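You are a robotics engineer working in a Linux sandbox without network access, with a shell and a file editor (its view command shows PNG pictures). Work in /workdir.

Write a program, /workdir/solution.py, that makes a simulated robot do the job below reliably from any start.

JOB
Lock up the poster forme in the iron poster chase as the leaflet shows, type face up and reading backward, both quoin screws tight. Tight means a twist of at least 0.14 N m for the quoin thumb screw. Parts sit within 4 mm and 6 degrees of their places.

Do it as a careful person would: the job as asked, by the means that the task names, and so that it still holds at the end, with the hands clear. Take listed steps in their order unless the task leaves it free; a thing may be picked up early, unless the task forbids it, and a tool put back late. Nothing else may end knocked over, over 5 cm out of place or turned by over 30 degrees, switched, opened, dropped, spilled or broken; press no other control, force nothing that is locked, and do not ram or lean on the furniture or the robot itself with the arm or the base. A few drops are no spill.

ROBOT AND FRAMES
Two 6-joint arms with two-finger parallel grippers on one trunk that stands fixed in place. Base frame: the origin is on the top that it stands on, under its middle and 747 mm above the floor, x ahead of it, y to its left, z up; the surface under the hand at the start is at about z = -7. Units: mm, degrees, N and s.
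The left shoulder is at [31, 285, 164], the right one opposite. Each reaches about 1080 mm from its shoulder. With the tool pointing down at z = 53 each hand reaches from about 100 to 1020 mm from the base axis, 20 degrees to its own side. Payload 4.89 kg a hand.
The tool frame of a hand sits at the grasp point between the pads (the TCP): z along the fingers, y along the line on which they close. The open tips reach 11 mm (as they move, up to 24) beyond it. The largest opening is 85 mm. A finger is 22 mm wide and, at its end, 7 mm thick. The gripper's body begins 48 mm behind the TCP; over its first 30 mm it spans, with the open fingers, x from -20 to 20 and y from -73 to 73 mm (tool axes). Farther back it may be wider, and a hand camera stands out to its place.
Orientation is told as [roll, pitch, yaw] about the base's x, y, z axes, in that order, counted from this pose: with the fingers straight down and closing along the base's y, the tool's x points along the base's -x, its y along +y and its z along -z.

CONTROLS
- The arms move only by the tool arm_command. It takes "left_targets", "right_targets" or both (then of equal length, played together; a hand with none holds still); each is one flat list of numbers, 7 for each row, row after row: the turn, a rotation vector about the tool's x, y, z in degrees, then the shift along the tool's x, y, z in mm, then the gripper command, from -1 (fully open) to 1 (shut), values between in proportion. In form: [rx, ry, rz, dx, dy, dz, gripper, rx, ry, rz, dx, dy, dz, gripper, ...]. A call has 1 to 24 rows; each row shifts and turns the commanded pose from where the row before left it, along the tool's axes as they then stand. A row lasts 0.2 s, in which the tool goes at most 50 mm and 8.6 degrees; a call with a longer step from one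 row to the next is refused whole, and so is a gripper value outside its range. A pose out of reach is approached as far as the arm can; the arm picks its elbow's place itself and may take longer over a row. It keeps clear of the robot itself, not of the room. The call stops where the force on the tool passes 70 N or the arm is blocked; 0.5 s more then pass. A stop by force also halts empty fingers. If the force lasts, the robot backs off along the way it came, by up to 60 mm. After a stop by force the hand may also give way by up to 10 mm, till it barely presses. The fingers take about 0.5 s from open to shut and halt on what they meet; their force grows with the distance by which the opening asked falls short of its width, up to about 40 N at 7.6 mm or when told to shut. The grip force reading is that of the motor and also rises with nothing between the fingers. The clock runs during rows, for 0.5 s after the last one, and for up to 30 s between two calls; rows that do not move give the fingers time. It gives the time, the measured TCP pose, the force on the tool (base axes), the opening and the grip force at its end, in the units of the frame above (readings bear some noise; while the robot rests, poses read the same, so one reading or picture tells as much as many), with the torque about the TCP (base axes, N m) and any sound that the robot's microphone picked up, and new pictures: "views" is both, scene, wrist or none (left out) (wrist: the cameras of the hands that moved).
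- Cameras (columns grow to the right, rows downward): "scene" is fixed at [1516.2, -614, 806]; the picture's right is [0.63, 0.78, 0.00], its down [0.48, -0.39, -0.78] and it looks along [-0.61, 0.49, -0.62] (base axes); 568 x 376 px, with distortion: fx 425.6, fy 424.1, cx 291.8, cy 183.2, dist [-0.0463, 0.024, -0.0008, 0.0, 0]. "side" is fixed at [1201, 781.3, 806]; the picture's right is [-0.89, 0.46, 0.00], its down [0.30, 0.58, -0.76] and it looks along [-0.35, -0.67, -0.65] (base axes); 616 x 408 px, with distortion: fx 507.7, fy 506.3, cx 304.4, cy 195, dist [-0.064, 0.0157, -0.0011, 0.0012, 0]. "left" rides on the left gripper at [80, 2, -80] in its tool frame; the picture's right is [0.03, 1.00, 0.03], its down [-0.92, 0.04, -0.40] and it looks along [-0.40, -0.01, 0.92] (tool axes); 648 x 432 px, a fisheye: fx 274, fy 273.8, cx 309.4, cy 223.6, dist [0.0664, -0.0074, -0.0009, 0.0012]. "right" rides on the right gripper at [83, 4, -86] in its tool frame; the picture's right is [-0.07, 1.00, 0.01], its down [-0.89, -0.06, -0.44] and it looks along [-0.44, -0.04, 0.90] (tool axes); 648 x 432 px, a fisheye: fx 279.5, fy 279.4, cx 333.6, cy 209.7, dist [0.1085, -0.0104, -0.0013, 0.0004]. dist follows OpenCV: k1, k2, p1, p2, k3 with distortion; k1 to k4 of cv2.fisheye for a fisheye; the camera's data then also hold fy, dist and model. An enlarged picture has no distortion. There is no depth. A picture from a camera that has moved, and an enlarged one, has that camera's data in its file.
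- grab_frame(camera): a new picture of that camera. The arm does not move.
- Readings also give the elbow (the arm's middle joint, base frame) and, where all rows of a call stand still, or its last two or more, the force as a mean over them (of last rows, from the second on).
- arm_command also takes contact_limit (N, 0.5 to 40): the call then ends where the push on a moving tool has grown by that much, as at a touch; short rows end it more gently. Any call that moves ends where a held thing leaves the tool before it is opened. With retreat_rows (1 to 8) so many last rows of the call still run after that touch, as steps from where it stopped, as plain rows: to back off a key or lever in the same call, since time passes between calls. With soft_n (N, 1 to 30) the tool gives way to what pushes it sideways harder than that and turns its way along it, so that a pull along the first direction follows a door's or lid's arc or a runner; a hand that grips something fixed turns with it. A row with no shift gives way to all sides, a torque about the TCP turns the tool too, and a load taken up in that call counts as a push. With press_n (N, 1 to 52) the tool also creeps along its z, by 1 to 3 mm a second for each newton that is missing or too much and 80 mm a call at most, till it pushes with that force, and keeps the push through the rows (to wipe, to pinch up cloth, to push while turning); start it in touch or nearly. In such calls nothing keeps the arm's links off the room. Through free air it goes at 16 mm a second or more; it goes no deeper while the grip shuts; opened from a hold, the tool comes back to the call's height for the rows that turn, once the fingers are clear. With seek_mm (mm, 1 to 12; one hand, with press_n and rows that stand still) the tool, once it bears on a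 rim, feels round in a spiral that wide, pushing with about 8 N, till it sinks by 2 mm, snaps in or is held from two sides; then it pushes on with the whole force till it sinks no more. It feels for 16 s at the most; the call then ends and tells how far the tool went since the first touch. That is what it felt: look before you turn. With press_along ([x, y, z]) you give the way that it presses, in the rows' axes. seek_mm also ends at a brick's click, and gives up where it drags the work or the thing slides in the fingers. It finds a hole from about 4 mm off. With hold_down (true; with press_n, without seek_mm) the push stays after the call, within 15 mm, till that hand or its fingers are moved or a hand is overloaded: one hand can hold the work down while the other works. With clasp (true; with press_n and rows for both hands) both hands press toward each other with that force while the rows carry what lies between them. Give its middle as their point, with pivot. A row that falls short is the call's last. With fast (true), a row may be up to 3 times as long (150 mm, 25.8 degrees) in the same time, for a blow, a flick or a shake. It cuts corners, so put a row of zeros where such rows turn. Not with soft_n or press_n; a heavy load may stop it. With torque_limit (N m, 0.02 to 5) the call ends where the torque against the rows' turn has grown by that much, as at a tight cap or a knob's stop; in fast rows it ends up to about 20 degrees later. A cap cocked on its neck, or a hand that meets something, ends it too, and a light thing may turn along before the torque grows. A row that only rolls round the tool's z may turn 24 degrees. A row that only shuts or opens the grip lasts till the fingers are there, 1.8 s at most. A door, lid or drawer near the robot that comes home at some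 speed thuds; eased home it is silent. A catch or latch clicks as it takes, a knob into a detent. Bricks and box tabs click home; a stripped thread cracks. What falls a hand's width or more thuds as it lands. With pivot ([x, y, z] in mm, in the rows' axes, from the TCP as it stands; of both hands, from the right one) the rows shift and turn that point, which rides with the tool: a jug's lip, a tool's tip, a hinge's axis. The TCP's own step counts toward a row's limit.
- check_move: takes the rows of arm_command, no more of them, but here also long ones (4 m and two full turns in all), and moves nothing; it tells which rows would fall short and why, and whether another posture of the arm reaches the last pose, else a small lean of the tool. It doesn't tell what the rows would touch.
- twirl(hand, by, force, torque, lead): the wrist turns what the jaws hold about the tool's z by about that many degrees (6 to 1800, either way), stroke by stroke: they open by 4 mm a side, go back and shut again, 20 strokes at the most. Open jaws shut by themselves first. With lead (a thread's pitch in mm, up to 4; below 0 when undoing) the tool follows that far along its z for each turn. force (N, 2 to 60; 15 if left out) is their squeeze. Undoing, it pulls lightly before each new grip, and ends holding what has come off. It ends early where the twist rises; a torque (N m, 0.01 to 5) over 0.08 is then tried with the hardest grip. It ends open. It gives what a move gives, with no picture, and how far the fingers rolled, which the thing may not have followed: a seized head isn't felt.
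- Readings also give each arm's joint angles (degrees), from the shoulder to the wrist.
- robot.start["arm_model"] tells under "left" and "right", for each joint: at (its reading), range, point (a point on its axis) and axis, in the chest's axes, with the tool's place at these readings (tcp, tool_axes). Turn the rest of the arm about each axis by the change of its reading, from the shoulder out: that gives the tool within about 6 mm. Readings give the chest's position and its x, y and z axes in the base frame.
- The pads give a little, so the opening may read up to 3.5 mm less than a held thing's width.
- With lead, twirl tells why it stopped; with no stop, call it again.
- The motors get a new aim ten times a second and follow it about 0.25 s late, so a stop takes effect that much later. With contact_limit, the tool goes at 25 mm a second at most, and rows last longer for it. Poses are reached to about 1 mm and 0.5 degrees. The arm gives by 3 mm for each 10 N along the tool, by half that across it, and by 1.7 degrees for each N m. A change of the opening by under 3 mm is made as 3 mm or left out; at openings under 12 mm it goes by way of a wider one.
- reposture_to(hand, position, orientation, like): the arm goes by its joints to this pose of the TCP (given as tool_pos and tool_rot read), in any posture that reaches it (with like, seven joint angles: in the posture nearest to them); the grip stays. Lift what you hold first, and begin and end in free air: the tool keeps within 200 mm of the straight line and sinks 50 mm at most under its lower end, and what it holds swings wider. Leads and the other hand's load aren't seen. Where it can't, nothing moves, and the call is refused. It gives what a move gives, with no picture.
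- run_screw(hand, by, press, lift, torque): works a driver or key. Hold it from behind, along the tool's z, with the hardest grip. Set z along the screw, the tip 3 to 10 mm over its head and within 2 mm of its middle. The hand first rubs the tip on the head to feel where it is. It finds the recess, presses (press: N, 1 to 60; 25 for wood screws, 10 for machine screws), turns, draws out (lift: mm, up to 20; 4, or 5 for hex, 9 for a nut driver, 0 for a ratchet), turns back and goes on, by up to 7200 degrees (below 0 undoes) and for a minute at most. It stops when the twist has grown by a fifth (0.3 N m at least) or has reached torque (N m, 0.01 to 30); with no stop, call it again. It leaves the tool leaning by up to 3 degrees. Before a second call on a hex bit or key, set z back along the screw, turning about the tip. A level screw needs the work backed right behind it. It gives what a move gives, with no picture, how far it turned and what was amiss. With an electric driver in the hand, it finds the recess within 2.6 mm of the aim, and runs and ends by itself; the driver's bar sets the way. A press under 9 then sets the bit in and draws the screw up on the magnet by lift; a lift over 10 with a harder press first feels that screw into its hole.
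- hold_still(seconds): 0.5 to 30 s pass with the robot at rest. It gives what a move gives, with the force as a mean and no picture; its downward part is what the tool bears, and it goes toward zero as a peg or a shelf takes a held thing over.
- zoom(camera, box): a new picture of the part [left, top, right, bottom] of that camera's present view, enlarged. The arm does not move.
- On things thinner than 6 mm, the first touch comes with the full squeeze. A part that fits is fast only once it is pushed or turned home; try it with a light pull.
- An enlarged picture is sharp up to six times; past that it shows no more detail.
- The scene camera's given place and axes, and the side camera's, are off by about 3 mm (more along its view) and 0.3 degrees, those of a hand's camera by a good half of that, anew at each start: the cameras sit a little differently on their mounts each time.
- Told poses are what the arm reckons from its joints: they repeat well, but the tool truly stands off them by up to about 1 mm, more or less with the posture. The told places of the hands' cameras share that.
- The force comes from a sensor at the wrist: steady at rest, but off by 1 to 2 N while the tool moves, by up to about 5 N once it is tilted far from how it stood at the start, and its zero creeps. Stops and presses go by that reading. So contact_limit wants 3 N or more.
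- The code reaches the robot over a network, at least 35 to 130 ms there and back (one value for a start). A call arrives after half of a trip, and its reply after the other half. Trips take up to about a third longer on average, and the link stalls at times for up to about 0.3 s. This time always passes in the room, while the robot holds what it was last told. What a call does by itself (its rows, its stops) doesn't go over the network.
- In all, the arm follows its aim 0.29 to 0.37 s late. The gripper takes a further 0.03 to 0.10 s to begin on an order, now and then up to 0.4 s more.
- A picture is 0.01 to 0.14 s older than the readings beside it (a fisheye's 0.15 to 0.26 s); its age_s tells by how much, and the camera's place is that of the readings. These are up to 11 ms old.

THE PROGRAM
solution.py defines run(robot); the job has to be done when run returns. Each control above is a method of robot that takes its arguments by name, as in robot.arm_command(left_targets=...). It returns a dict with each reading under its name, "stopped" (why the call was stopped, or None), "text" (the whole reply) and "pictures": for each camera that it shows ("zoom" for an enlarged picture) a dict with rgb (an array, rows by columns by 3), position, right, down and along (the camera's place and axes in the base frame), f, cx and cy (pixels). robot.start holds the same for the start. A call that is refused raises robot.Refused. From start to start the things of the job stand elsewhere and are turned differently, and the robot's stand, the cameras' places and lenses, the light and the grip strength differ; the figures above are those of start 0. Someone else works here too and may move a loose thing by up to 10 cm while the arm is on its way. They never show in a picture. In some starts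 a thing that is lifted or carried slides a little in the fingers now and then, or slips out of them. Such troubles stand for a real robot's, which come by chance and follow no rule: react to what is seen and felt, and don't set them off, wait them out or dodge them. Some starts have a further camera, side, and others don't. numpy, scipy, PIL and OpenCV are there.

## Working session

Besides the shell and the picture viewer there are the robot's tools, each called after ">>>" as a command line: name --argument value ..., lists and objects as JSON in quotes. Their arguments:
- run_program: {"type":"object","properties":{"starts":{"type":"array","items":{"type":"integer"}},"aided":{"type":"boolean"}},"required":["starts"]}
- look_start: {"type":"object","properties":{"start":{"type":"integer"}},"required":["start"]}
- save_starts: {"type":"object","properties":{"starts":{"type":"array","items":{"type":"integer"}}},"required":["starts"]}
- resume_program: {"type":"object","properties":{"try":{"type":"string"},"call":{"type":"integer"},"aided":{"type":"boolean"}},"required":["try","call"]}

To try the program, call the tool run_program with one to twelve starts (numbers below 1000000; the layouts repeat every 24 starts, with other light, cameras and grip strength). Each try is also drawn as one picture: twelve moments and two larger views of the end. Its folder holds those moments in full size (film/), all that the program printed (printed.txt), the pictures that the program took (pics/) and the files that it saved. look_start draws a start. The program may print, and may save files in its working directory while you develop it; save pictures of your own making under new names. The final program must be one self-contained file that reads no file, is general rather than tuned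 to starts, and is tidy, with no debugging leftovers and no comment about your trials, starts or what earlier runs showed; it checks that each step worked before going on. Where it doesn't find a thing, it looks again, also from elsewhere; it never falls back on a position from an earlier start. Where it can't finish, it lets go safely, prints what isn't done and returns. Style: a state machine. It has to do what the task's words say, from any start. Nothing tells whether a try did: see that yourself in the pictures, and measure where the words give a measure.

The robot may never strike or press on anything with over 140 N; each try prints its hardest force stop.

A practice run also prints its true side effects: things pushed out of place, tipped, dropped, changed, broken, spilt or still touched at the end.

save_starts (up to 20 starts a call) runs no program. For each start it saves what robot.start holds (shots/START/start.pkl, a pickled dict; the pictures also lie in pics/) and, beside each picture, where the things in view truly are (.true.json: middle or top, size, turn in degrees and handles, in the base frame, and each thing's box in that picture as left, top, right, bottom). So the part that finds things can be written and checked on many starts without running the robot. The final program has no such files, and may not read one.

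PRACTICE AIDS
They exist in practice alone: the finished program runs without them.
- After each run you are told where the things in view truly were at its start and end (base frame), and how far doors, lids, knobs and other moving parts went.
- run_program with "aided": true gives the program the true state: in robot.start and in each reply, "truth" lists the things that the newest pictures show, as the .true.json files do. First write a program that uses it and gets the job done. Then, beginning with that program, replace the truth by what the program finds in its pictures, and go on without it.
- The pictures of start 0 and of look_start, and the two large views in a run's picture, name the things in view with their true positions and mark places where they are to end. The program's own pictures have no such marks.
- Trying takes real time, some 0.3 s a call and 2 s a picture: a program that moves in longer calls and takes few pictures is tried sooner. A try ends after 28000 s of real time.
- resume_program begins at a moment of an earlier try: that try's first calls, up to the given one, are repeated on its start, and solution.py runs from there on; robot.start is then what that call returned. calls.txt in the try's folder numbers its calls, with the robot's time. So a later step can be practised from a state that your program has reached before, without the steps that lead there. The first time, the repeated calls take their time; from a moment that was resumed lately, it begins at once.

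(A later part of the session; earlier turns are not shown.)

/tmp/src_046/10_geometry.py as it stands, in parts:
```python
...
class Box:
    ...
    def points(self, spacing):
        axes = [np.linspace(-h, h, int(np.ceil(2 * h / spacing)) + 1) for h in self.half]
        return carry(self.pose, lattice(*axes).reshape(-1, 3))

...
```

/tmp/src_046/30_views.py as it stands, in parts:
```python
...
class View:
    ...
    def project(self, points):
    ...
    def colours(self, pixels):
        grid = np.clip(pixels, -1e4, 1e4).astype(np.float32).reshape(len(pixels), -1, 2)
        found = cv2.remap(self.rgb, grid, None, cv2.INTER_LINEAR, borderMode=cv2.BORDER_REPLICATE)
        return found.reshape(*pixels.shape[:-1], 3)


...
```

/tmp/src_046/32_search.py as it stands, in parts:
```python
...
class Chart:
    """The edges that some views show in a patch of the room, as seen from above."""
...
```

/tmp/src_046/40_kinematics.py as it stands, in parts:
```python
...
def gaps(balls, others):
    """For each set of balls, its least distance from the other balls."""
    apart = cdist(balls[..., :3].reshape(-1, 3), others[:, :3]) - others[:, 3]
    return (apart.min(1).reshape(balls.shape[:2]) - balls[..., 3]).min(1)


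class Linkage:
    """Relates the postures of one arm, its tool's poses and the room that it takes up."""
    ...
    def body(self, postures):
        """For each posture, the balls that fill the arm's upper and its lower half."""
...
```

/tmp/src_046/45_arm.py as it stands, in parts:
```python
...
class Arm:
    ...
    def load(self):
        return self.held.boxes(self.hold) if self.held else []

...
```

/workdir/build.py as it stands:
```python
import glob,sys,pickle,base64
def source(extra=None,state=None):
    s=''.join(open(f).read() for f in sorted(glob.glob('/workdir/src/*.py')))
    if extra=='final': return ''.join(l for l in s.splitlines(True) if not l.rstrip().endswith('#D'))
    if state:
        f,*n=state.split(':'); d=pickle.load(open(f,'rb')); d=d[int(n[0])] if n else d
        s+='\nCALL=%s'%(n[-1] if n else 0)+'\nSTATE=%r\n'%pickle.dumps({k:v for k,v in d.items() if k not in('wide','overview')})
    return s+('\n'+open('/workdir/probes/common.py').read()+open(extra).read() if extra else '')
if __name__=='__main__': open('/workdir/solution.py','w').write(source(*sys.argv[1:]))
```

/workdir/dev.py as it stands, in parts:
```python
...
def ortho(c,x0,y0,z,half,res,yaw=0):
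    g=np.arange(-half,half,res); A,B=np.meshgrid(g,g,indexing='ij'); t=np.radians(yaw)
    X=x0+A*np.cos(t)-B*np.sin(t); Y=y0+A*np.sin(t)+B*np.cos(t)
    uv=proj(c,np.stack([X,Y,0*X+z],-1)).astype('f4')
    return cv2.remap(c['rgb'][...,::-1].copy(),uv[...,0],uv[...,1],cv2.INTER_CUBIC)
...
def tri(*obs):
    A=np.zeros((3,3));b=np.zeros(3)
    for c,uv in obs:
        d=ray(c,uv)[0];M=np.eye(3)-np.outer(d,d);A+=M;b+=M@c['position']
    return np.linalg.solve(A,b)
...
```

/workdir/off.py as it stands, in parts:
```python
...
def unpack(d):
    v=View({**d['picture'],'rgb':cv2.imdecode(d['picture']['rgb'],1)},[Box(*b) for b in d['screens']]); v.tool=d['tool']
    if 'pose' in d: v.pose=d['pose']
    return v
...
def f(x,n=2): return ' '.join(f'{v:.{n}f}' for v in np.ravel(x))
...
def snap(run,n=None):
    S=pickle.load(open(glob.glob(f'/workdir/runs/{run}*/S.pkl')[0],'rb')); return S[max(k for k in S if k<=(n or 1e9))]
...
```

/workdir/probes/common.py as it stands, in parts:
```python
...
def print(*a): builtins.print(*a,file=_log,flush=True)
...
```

```bash
cd /workdir && grep -c leant runs/047*/log.txt; cat > t.py <<'E'
from off import *
from PIL import Image
W=Image.new('RGB',(4*480,4*320))
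for i,s in enumerate([279,264,273,274]):
    out,ch,sc=pickle.load(open(f'runs/047_start{s}/fr.pkl','rb'))
    for j,k in enumerate([('left',0),('left',0,'z'),('left',1,'z'),('right',0)]):
        if k in out:
            im=Image.fromarray(unpack(out[k]).picture['rgb']); print(im.size,end=''); im.thumbnail((480,320)); W.paste(im,(480*j,320*i))
W.save('v/a.png')
E
python t.py
```

```text
runs/047_start111/log.txt:0
runs/047_start255/log.txt:0
runs/047_start264/log.txt:0
runs/047_start273/log.txt:0
runs/047_start274/log.txt:0
runs/047_start276/log.txt:0
runs/047_start279/log.txt:0
runs/047_start285/log.txt:0
(648, 432)(648, 648)(648, 648)(648, 432)(648, 432)(648, 648)(648, 648)(648, 432)(648, 432)(648, 648)(648, 648)(648, 432)(648, 432)(648, 648)(648, 648)(648, 432)
```

View /workdir/v/a.png

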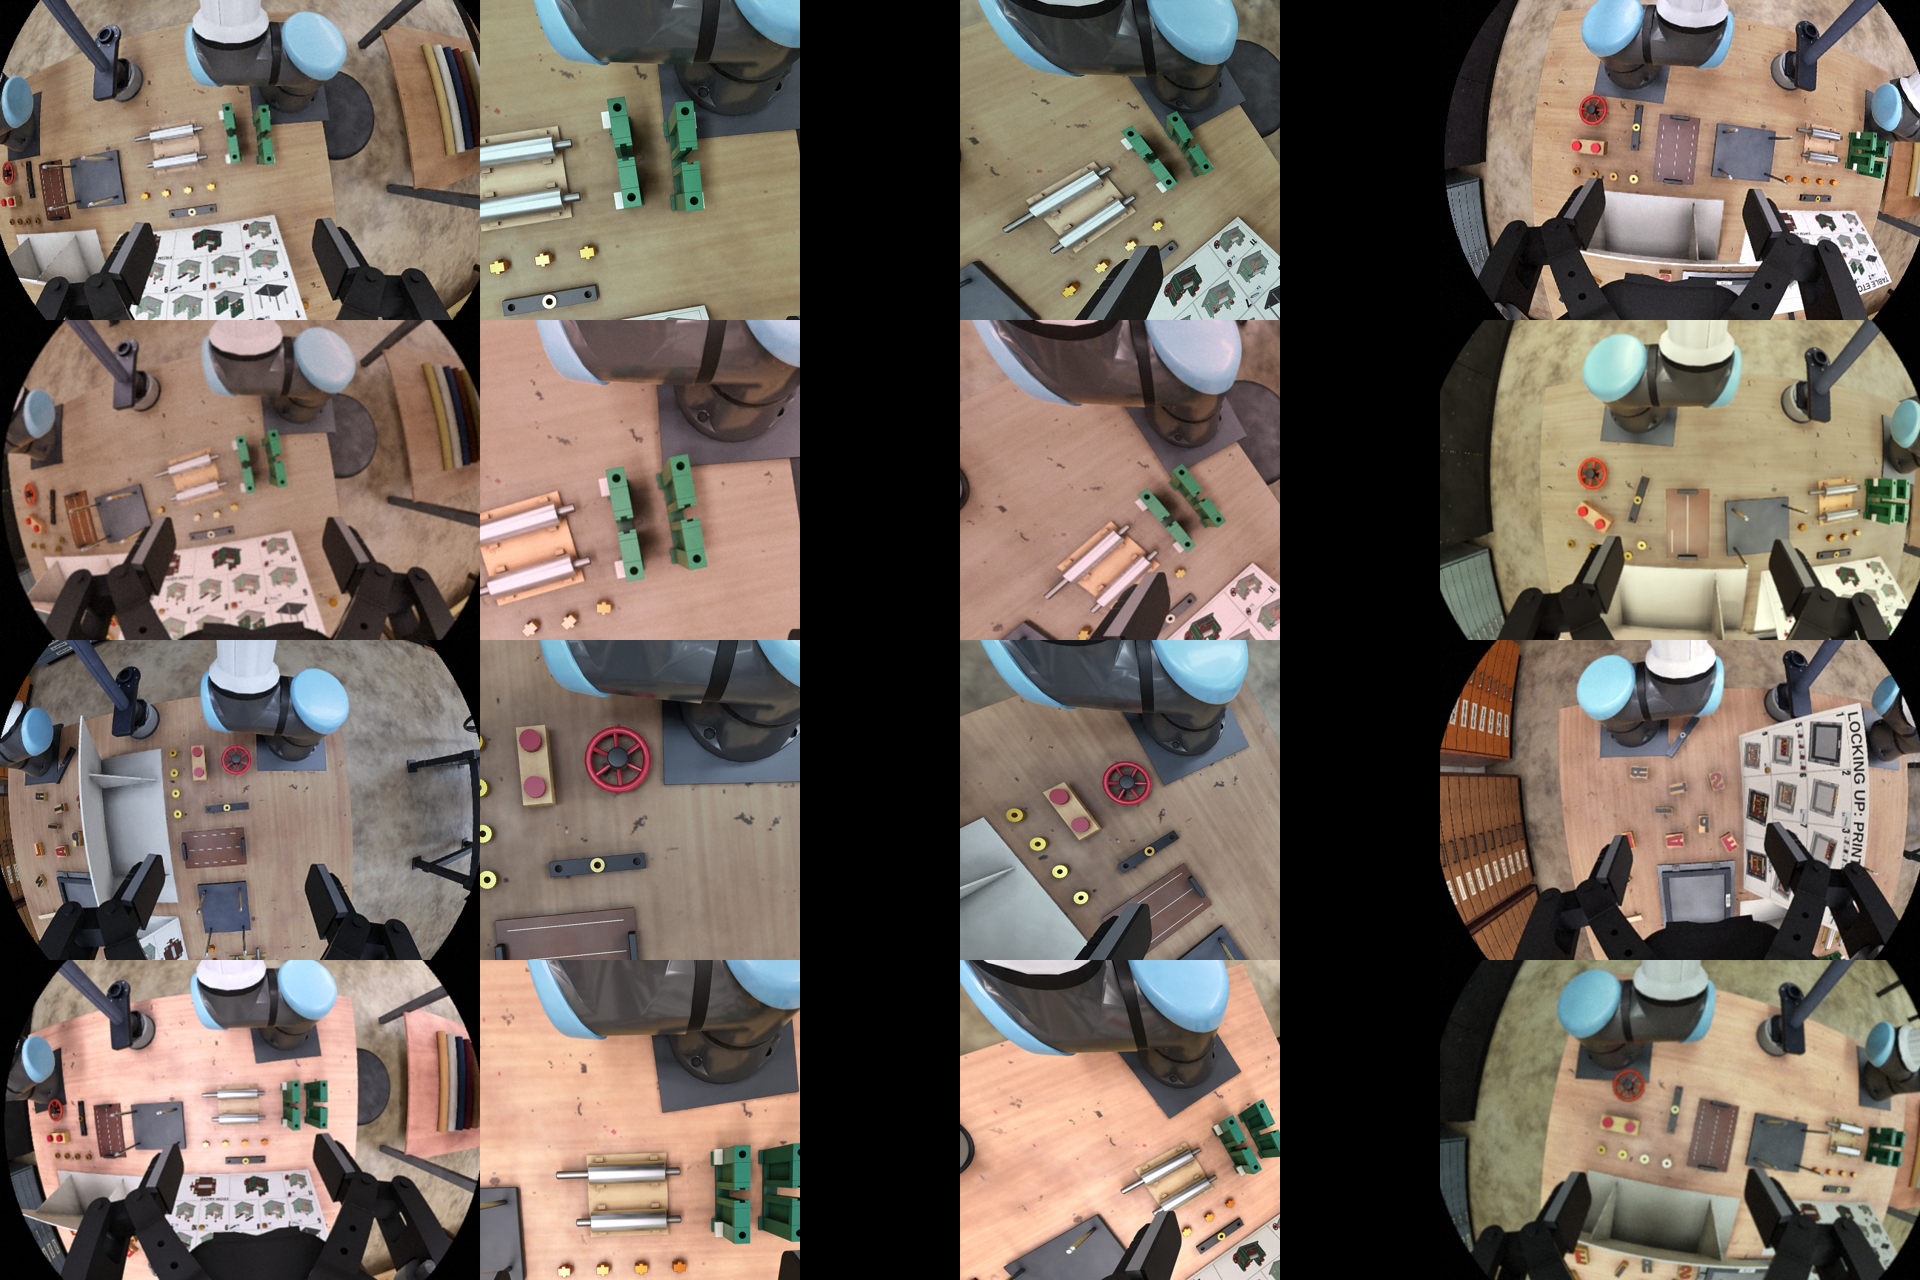

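```bash
cd /workdir && grep -n "def tint" -A16 src/36_parts.py; cat src/10_geometry.py | sed -n 75,135p; cat > t.py <<'E'
from off import *
k=648/320
for s,pairs in ((279,[((137,107),(172,133)),((151,197),(209,182)),((204,111),(214,117))]),(264,[((136,158),(187,177)),((153,250),(226,222))])):
    out,ch,sc=pickle.load(open(f'runs/047_start{s}/fr.pkl','rb'))
    a,b=[unpack(out['left',i,'z']).picture for i in (0,1)]
    for c in (a,b):
        for q in ('position','right','down','along'): c[q]=np.array(c[q])
    print(s,sc,ch[2,3]-12*sc,[tri((a,np.array(p)*k),(b,np.array(q)*k)) for p,q in pairs])
ims=[]
for s in [279,255,111,264,276,273,274,285]:
    out,ch,sc=pickle.load(open(f'runs/047_start{s}/fr.pkl','rb'))
    v=unpack(out['left',0]); ch_=Chart([v],(0,100),(400,500),2); c=v.colours(v.project(ch_.points(ch[2,3]+110)))
    l=np.log(cv2.blur(c,(3,3))+20); g=l[...,1]-l[...,[0,2]].max(-1)
    ims.append(np.vstack([c[...,::-1],np.dstack([np.clip(g*600,0,255)]*3)]).astype('u1')); print(s,f(np.percentile(g,[50,90,97,99]),2))
cv2.imwrite('v/a.png',np.hstack(ims))
E
python t.py
```

```text
def toward(yaw):
    return turn(Z * yaw)[:3, 0]


def turn_between(one, other):
    """The rotation vector from one pose to another, in the first one's axes."""
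    return Rotation.from_matrix(one[:3, :3].T @ other[:3, :3]).as_rotvec(degrees=True)


def lattice(*axes):
    return np.stack(np.meshgrid(*axes, indexing="ij"), -1)


@dataclass
class Box:
    pose: np.ndarray
    half: np.ndarray

    @staticmethod
    def between(low, high):
        low, high = np.array(low, float), np.array(high, float)
        return Box(shift((low + high) / 2), np.abs(high - low) / 2)

    @staticmethod
    def standing(length, width, bottom, top):
        return Box.between([-length / 2, -width / 2, bottom], [length / 2, width / 2, top])

    def at(self, pose):
        return Box(pose @ self.pose, self.half)

    def grown(self, margin):
        return Box(self.pose, np.maximum(self.half + margin, 0.1))

    def distance(self, points):
        """Signed distance of points from the box."""
        over = np.abs((points - self.pose[:3, 3]) @ self.pose[:3, :3]) - self.half
        return norm(np.maximum(over, 0)) + np.minimum(over.max(-1), 0)

    def meets(self, other):
        if other.distance(self.pose[:3, 3]) > norm(self.half):
            return False
        return bool(other.distance(self.points(5)).min() < 0)

    def hides(self, eye, points):
        """Which points are out of sight of the eye behind the box."""
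        local = inverse(self.pose)
        start = carry(local, points)
        ray = carry(local, eye) - start + 1e-9
        one, other = (-self.half + 0.05 - start) / ray, (self.half - 0.05 - start) / ray
        enter, leave = np.minimum(one, other).max(-1), np.maximum(one, other).min(-1)
        return (enter < leave) & (leave > 0) & (enter < 1)

    def points(self, spacing):
        axes = [np.linspace(-h, h, int(np.ceil(2 * h / spacing)) + 1) for h in self.half]
        return carry(self.pose, lattice(*axes).reshape(-1, 3))

    def edges(self):
        corners = self.points(3 * self.half.max())
        return [(corners[i], corners[i | bit]) for bit in (1, 2, 4) for i in range(8) if not i & bit]


279 0.9915312685224363 -4.898375222269236 [array([144.4, 268.1, 144.5]), array([229.9, 271.5, 109.6]), array([123.7, 352.1,   4.7])]
264 1.0342038265127864 -5.410445918153437 [array([182. , 262.9, 107. ]), array([287.8, 275.4,  -6.1])]
279 -0.11 -0.02 0.14 0.23
255 -0.06 0.01 0.18 0.31
111 -0.03 0.01 0.09 0.15
264 -0.18 -0.08 0.09 0.25
276 -0.16 -0.08 0.12 0.18
273 -0.13 -0.08 -0.05 -0.03
274 -0.16 -0.04 0.14 0.25
285 -0.07 0.03 0.36 0.43
```

View /workdir/v/a.png

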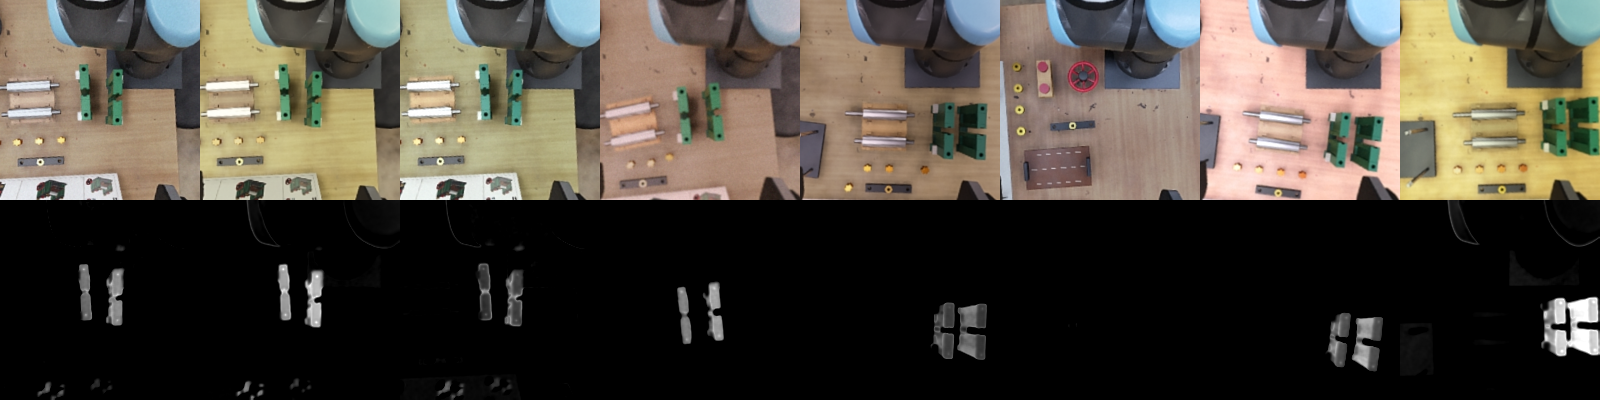

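```bash
cd /workdir && grep -n "TINTS" -B8 -A8 src/36_parts.py | head -60; cat t_job.py; cat > t.py <<'E'
from off import *
def green(v,P):
    l=np.log(cv2.blur(v.colours(v.project(P)),(3,3))+20)
    return (l[...,1]-l[...,0]>0.25)&(l[...,1]>l[...,2]+.02)
lk=Linkage(1)
for s in [279,255,111,264,276,273,274,285]:
    out,ch,sc=pickle.load(open(f'runs/047_start{s}/fr.pkl','rb'))
    d=snap(glob.glob(f'runs/0[24][567]_start{s if s!=279 else 255}/S.pkl')[0].split('/')[1]); top=d['chase'][2,3]-12*d['scale']
    v=unpack(out['left',0]); w=unpack(out['right',0]); C=Chart([v],(110,180),(330,560),2)
    n=[int((green(v,C.points(top+h))&green(w,C.points(top+h))).sum()) for h in range(95,150,5)]
    res=[]
    for H in (105,110,115,120):
        P=C.points(top+H*d['scale']); g=cv2.morphologyEx(green(v,P).astype('u1'),cv2.MORPH_OPEN,np.ones((4,4),'u1'))>0
        if not g.any(): continue
        sw=np.arange(10,-80,-.5); up=lk.body(np.array([[a,650,60,0,0,0] for a in sw]))[0]
        gp=gaps(up[:,3:],np.insert(P[g],3,0,1)); res.append(sw[np.argmax(gp<0)] if gp.min()<0 else None)
    print(s,round(top,1),round(d['scale'],3),n,res)
E
python t.py; awk '$2=="left" && $8<-17' runs/045_start264/calls2.txt | cut -c1-130 | head -20
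```

```text
94-    points = box.grown(np.where(up, 0, -1.5)).points(2.5)
95-    points = points[points @ up > (points @ up).max() - 0.1]
96-    ink, placed, doubts = inked(part, points) if face_up else None, carry(pose, points), []
97-    for view in views:
98-        seen = view.sees(placed)
99-        if seen.mean() > 0.6:
100-            colours = view.colours(view.project(placed[seen]))
101-            tints = -np.diff(colours, axis=1) / (colours.mean(1, keepdims=True) + 20)
102:            material, doubt = part.kind if part.kind in TINTS else "wood", 0.0
103-            if face_up:
104-                material, contrast = ("red ink", (1, -1)) if part.kind in "SALE" else ("black ink", (0, -1))
105-                likeness = unit((tints - tints.mean(0)) @ contrast) @ unit(ink[seen] - ink[seen].mean())
106-                tints, doubt = tints[ink[seen]], 0.5 * max(0, 0.75 - likeness) * (part.kind != "I")
107-            elif material == "wood":
108-                doubt = max(0, np.ptp(np.percentile(tints[:, 1], [15, 85])) - 0.1)
109-            elif material == "screw":
110-                doubt = stem_doubt(view, part, pose)
111-            tint = np.median(tints, 0)
112:            doubts.append(doubt + 2 * np.abs(tint - np.clip(tint, *TINTS[material])).sum())
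113-    return min(doubts, default=0.2)
114-
115-
116-def weigh(views, part, rest, stand, play=3.0, screens=()):
117-    """Fit a part that rests near a level pose; returns its score and its pose."""
118-    shape = part.shape.at(rest)
119-    swing = np.degrees(play / norm(shape.hull.half[:2]))
120-    for share in (1, 0.35):
from off import *
import off
from multiprocessing import Pool
cv2.setNumThreads(1)
off.note=off.say=lambda *a:None; off.STRETCH=float(os.environ.get("ST",off.STRETCH))
def pickworld(s):
    G=[os.path.basename(g) for g in sorted(glob.glob('runs/03[56]_*')+glob.glob('runs/04*')) if int(g.split('start')[1])%24==s%24 and 'calibrated' in open(g+'/log.txt').read(900)]
    k=s//24%(len(G)+1)
    if not k: return world(s%24)
    S=pickle.load(open(f'runs/{G[k-1]}/S.pkl','rb')); return world(s%24,next(S[n] for n in sorted(S) if sum(q is not None for _,q in S[n]['parts'])>10))
def one(s):
    job=pickworld(s); b=job.bench; out=[]; t0=time.time(); rng=np.random.default_rng(s); P=job.planner
    off.print=lambda *a: out.append('<'+a[0][:60]+'>') if a[0].startswith(('Set','Not')) else None
    def scatter(p,c,r):
        while True:
            T=flat(*(c[:2]+rng.uniform(.4,1)*r*toward(rng.uniform(0,360))[:2]),b.top,rng.uniform(0,360) if p.pose is None else heading(p.pose[:,0])+rng.uniform(-20,20))
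            if not any(p.shape.hull.grown(8).at(T).meets(x) for x in b.low([p])+BASES) and min(norm(T[:2,3]-[60,y]) for y in(420,-420))<1075: p.pose=T; return
    for p in b.steps:
        if p.pose is None: scatter(p,carry(b.chase,[400,-40,0]),150)
    if s>=24:
        for i in rng.choice(17,3,replace=False): scatter(b.steps[i],b.steps[i].middle,90)
    b.note_extent()
    class H:
        def pick(s,arm,p,g): arm.held,arm.hold,arm.gripped=p,inverse(g.squared.pose),g.width; out.append(p.kind[:2]+':'+arm.name[0]+'~'*any(g.lean))
        def put_aside(s,m): m.arm.held=None; m.part.pose=m.goal; out[-1]+='b' if b.in_chase(m.part.middle) else '_'
        def put_in(s,m):
            m.arm.held=None; m.part.pose=b.settled(m.part,shift(1.*m.setting.slid*m.part.place[:3,0])@m.goal); out.pop()
        def hand_over(s,m): m.arm.held=None; out.append('HAND'); s.pick(m.onward.arm,m.part,m.onward.grasp)
        def seat(s,m): m.arm.held=None; m.part.pose=m.part.place@shift(-7*Z); out.pop()
        def tighten(s,p,q):
            a,g=P.turning_hold(p,p.place@shift(-13.5*Z)); out.extend([f'<tilt {g.cost}>']*(g.cost>0))
            p.home=True
        def push(s,p,way,short,*a): p.pose=shift(way*(way@(p.place-p.pose)[:3,3]-short))@p.pose; p.home=not short
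        def look_at(s,*a): pass
        def drag(s,p,arm,pose,way): p.pose=shift(way)@p.pose; out.append("drag")
        def sweep(s,k):
            p=k.part; p.pose=k.end; c=p.middle
            for _ in range(20):
                a=(2+.05*norm(k.way))*(3 if rng.random()<.15 else 1); T=flat(*(c[:2]+a*rng.normal(size=2)),0,a*rng.normal())@shift(-c*[1,1,0])@k.end
                if not any(p.shape.hull.at(T).meets(x) for x in b.low([p,k.arm.held])): p.pose=T; break
            out.append(f'({k.part.kind[:2]}{k.gain:.0f})')
    job.hands=H(); job.raking_from=int(os.environ.get("RF",job.raking_from))
    def inspect(): job.inspected=job.part.kind if job.part else 'all'; return State.CHOOSE
    job.inspect=inspect; job.leave=lambda:State.END; job.recover=lambda:job.free_hand(job.busy_arm) if job.busy_arm else State.CHOOSE; off.PATIENCE=15
    job.run(State.CHOOSE); ok=all(p.near_place(4,6) for p in b.steps)
    print(s,'ok' if ok else 'FAIL',f(time.time()-t0,0),' '.join(out)[:400],flush=True)
    if not ok: cv2.imwrite(f'v/rake{s}.png',plot(job,[p for p in b.loose() if not P.in_reach(p,p.pose)])); pickle.dump([p.pose for p in b.parts],open(f'v/fail{s}.pkl','wb'))
with Pool(2) as P: P.map(one,[int(a) for a in sys.argv[1:]] or range(24),1)
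279 -2.3 0.98 [949, 766, 576, 391, 323, 310, 313, 306, 300, 292, 237] [None, np.float64(-21.5), np.float64(-16.5), np.float64(-14.0)]
255 -2.3 0.98 [1087, 1039, 898, 726, 530, 364, 320, 309, 304, 299, 294] [None, np.float64(-21.5), np.float64(-16.5), np.float64(-14.0)]
111 -1.6 0.977 [1100, 1031, 850, 661, 477, 378, 358, 352, 348, 343, 321] [None, np.float64(-20.5), np.float64(-16.0), np.float64(-13.0)]
264 -6.7 1.033 [854, 853, 730, 433, 164, 93, 199, 274, 272, 267, 261] [None, np.float64(-42.0), np.float64(-37.5), np.float64(-34.5)]
276 -7.6 1.028 [1230, 1041, 792, 537, 422, 412, 433, 445, 373, 341, 329] [None, np.float64(-75.5), np.float64(-70.5), np.float64(-66.5)]
273 -3.7 0.923 [0, 0, 0, 0, 0, 0, 0, 0, 0, 0, 0] []
274 -2.8 1.06 [1347, 1318, 1233, 1083, 947, 801, 657, 549, 431, 339, 318] [np.float64(-74.5), np.float64(-69.5), np.float64(-66.0), np.float64(-64.0)]
285 -5.2 0.921 [1916, 1734, 1551, 1368, 1200, 1041, 900, 765, 654, 579, 505] [None, None, None, np.float64(-79.5)]
1037 left arm_command 658.9 497.0 74.0 P -18 556 74 -14 -5 18 F 0.0 -0.4 -1.3 o 60.8 
1038 left arm_command 659.0 496.9 74.4 P -18 556 74 -14 -5 18 F 0.1 -0.7 -1.8 o 60.8 
1040 left arm_command 659.8 497.0 67.7 P -18 557 68 -14 -5 18 F -0.4 0.5 -1.3 o 43.6 
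1041 left arm_command 660.2 496.1 33.8 P -18 557 34 -14 -5 18 F -0.1 -0.2 -1.2 o 43.6 
1042 left arm_command 660.2 496.0 33.7 P -18 557 34 -14 -5 18 F -0.1 -0.3 -1.0 o 28.8 
1043 left arm_command 660.2 496.0 33.8 P -18 557 34 -14 -5 18 F 0.1 -0.2 -0.8 o 25.6 
1044 left arm_command 660.3 496.1 74.2 P -18 557 74 -14 -5 18 F 0.1 -0.7 -1.9 o 25.6 
1045 left arm_command 660.2 496.0 74.2 P -18 557 74 -14 -5 18 F -0.3 -0.4 -2.0 o 25.6 
1081 left arm_command 679.0 352.6 66.6 P -22 417 67 11 41 52 F -2.7 0.8 -1.6 o 60.8 the left upper arm leant on something, up to 7
1082 left arm_command 679.1 352.6 66.3 P -22 417 66 11 41 52 F -3.3 1.1 -1.6 o 60.8 
1084 left arm_command 679.1 352.6 105.7 P -22 416 106 11 41 52 F -3.0 0.7 -1.7 o 60.8 
1097 left arm_command 685.8 360.6 65.7 P -25 403 66 16 50 -130 F -2.9 1.0 -2.1 o 60.8 
1098 left arm_command 685.8 360.3 65.6 P -25 403 66 16 50 -129 F -2.9 1.0 -2.0 o 60.8 
1100 left arm_command 690.4 367.6 54.5 P -26 407 54 16 50 -130 F -3.4 0.8 -1.8 o 44.0 
1101 left arm_command 690.4 367.5 55.1 P -26 407 55 16 50 -130 F -3.6 0.5 -2.1 o 44.0 
1102 left arm_command 685.5 360.2 24.2 P -25 401 24 17 50 -131 F -3.3 0.7 -1.4 o 44.0 
1103 left arm_command 685.5 360.2 24.1 P -25 401 24 17 50 -131 F -3.0 0.4 -1.5 o 28.8 
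1104 left arm_command 685.5 360.2 24.2 P -25 401 24 17 50 -131 F -3.6 0.9 -0.8 o 26.0 
1105 left arm_command 685.4 360.1 64.3 P -25 401 64 17 50 -131 F -3.3 1.1 -3.0 o 26.0 
1106 left arm_command 685.5 360.2 64.4 P -25 401 64 17 50 -131 F -3.3 1.0 -2.8 o 26.0 
```

```bash
cd /workdir && cat > t.py <<'E'
from off import *
ims=[]
for n in ('008','018','028'):
    c=load(f'runs/046_start279/pics/{n}_left.png'); ims.append(ortho(c,220,300,110,130,.6))
rows=[np.hstack(ims)]
r2=[]
for r,box in (('046_start279',(.8,.3,1,.62)),('045_start255',(.8,.3,1,.62)),('045_start264',(.3,.1,.5,.42))):
    fs=sorted(glob.glob(f'runs/{r}/film/*'))
    for q in (fs[0],fs[-1]):
        im=cv2.imread(q); h,w=im.shape[:2]; r2.append(cv2.resize(im[int(box[1]*h):int(box[3]*h),int(box[0]*w):int(box[2]*w)],(300,320),interpolation=cv2.INTER_CUBIC))
r2=np.hstack(r2); cv2.imwrite('v/a.png',np.vstack([np.pad(rows[0],((0,0),(0,r2.shape[1]-rows[0].shape[1]),(0,0))),r2]))
E
python t.py
```

```text
(no output)
```

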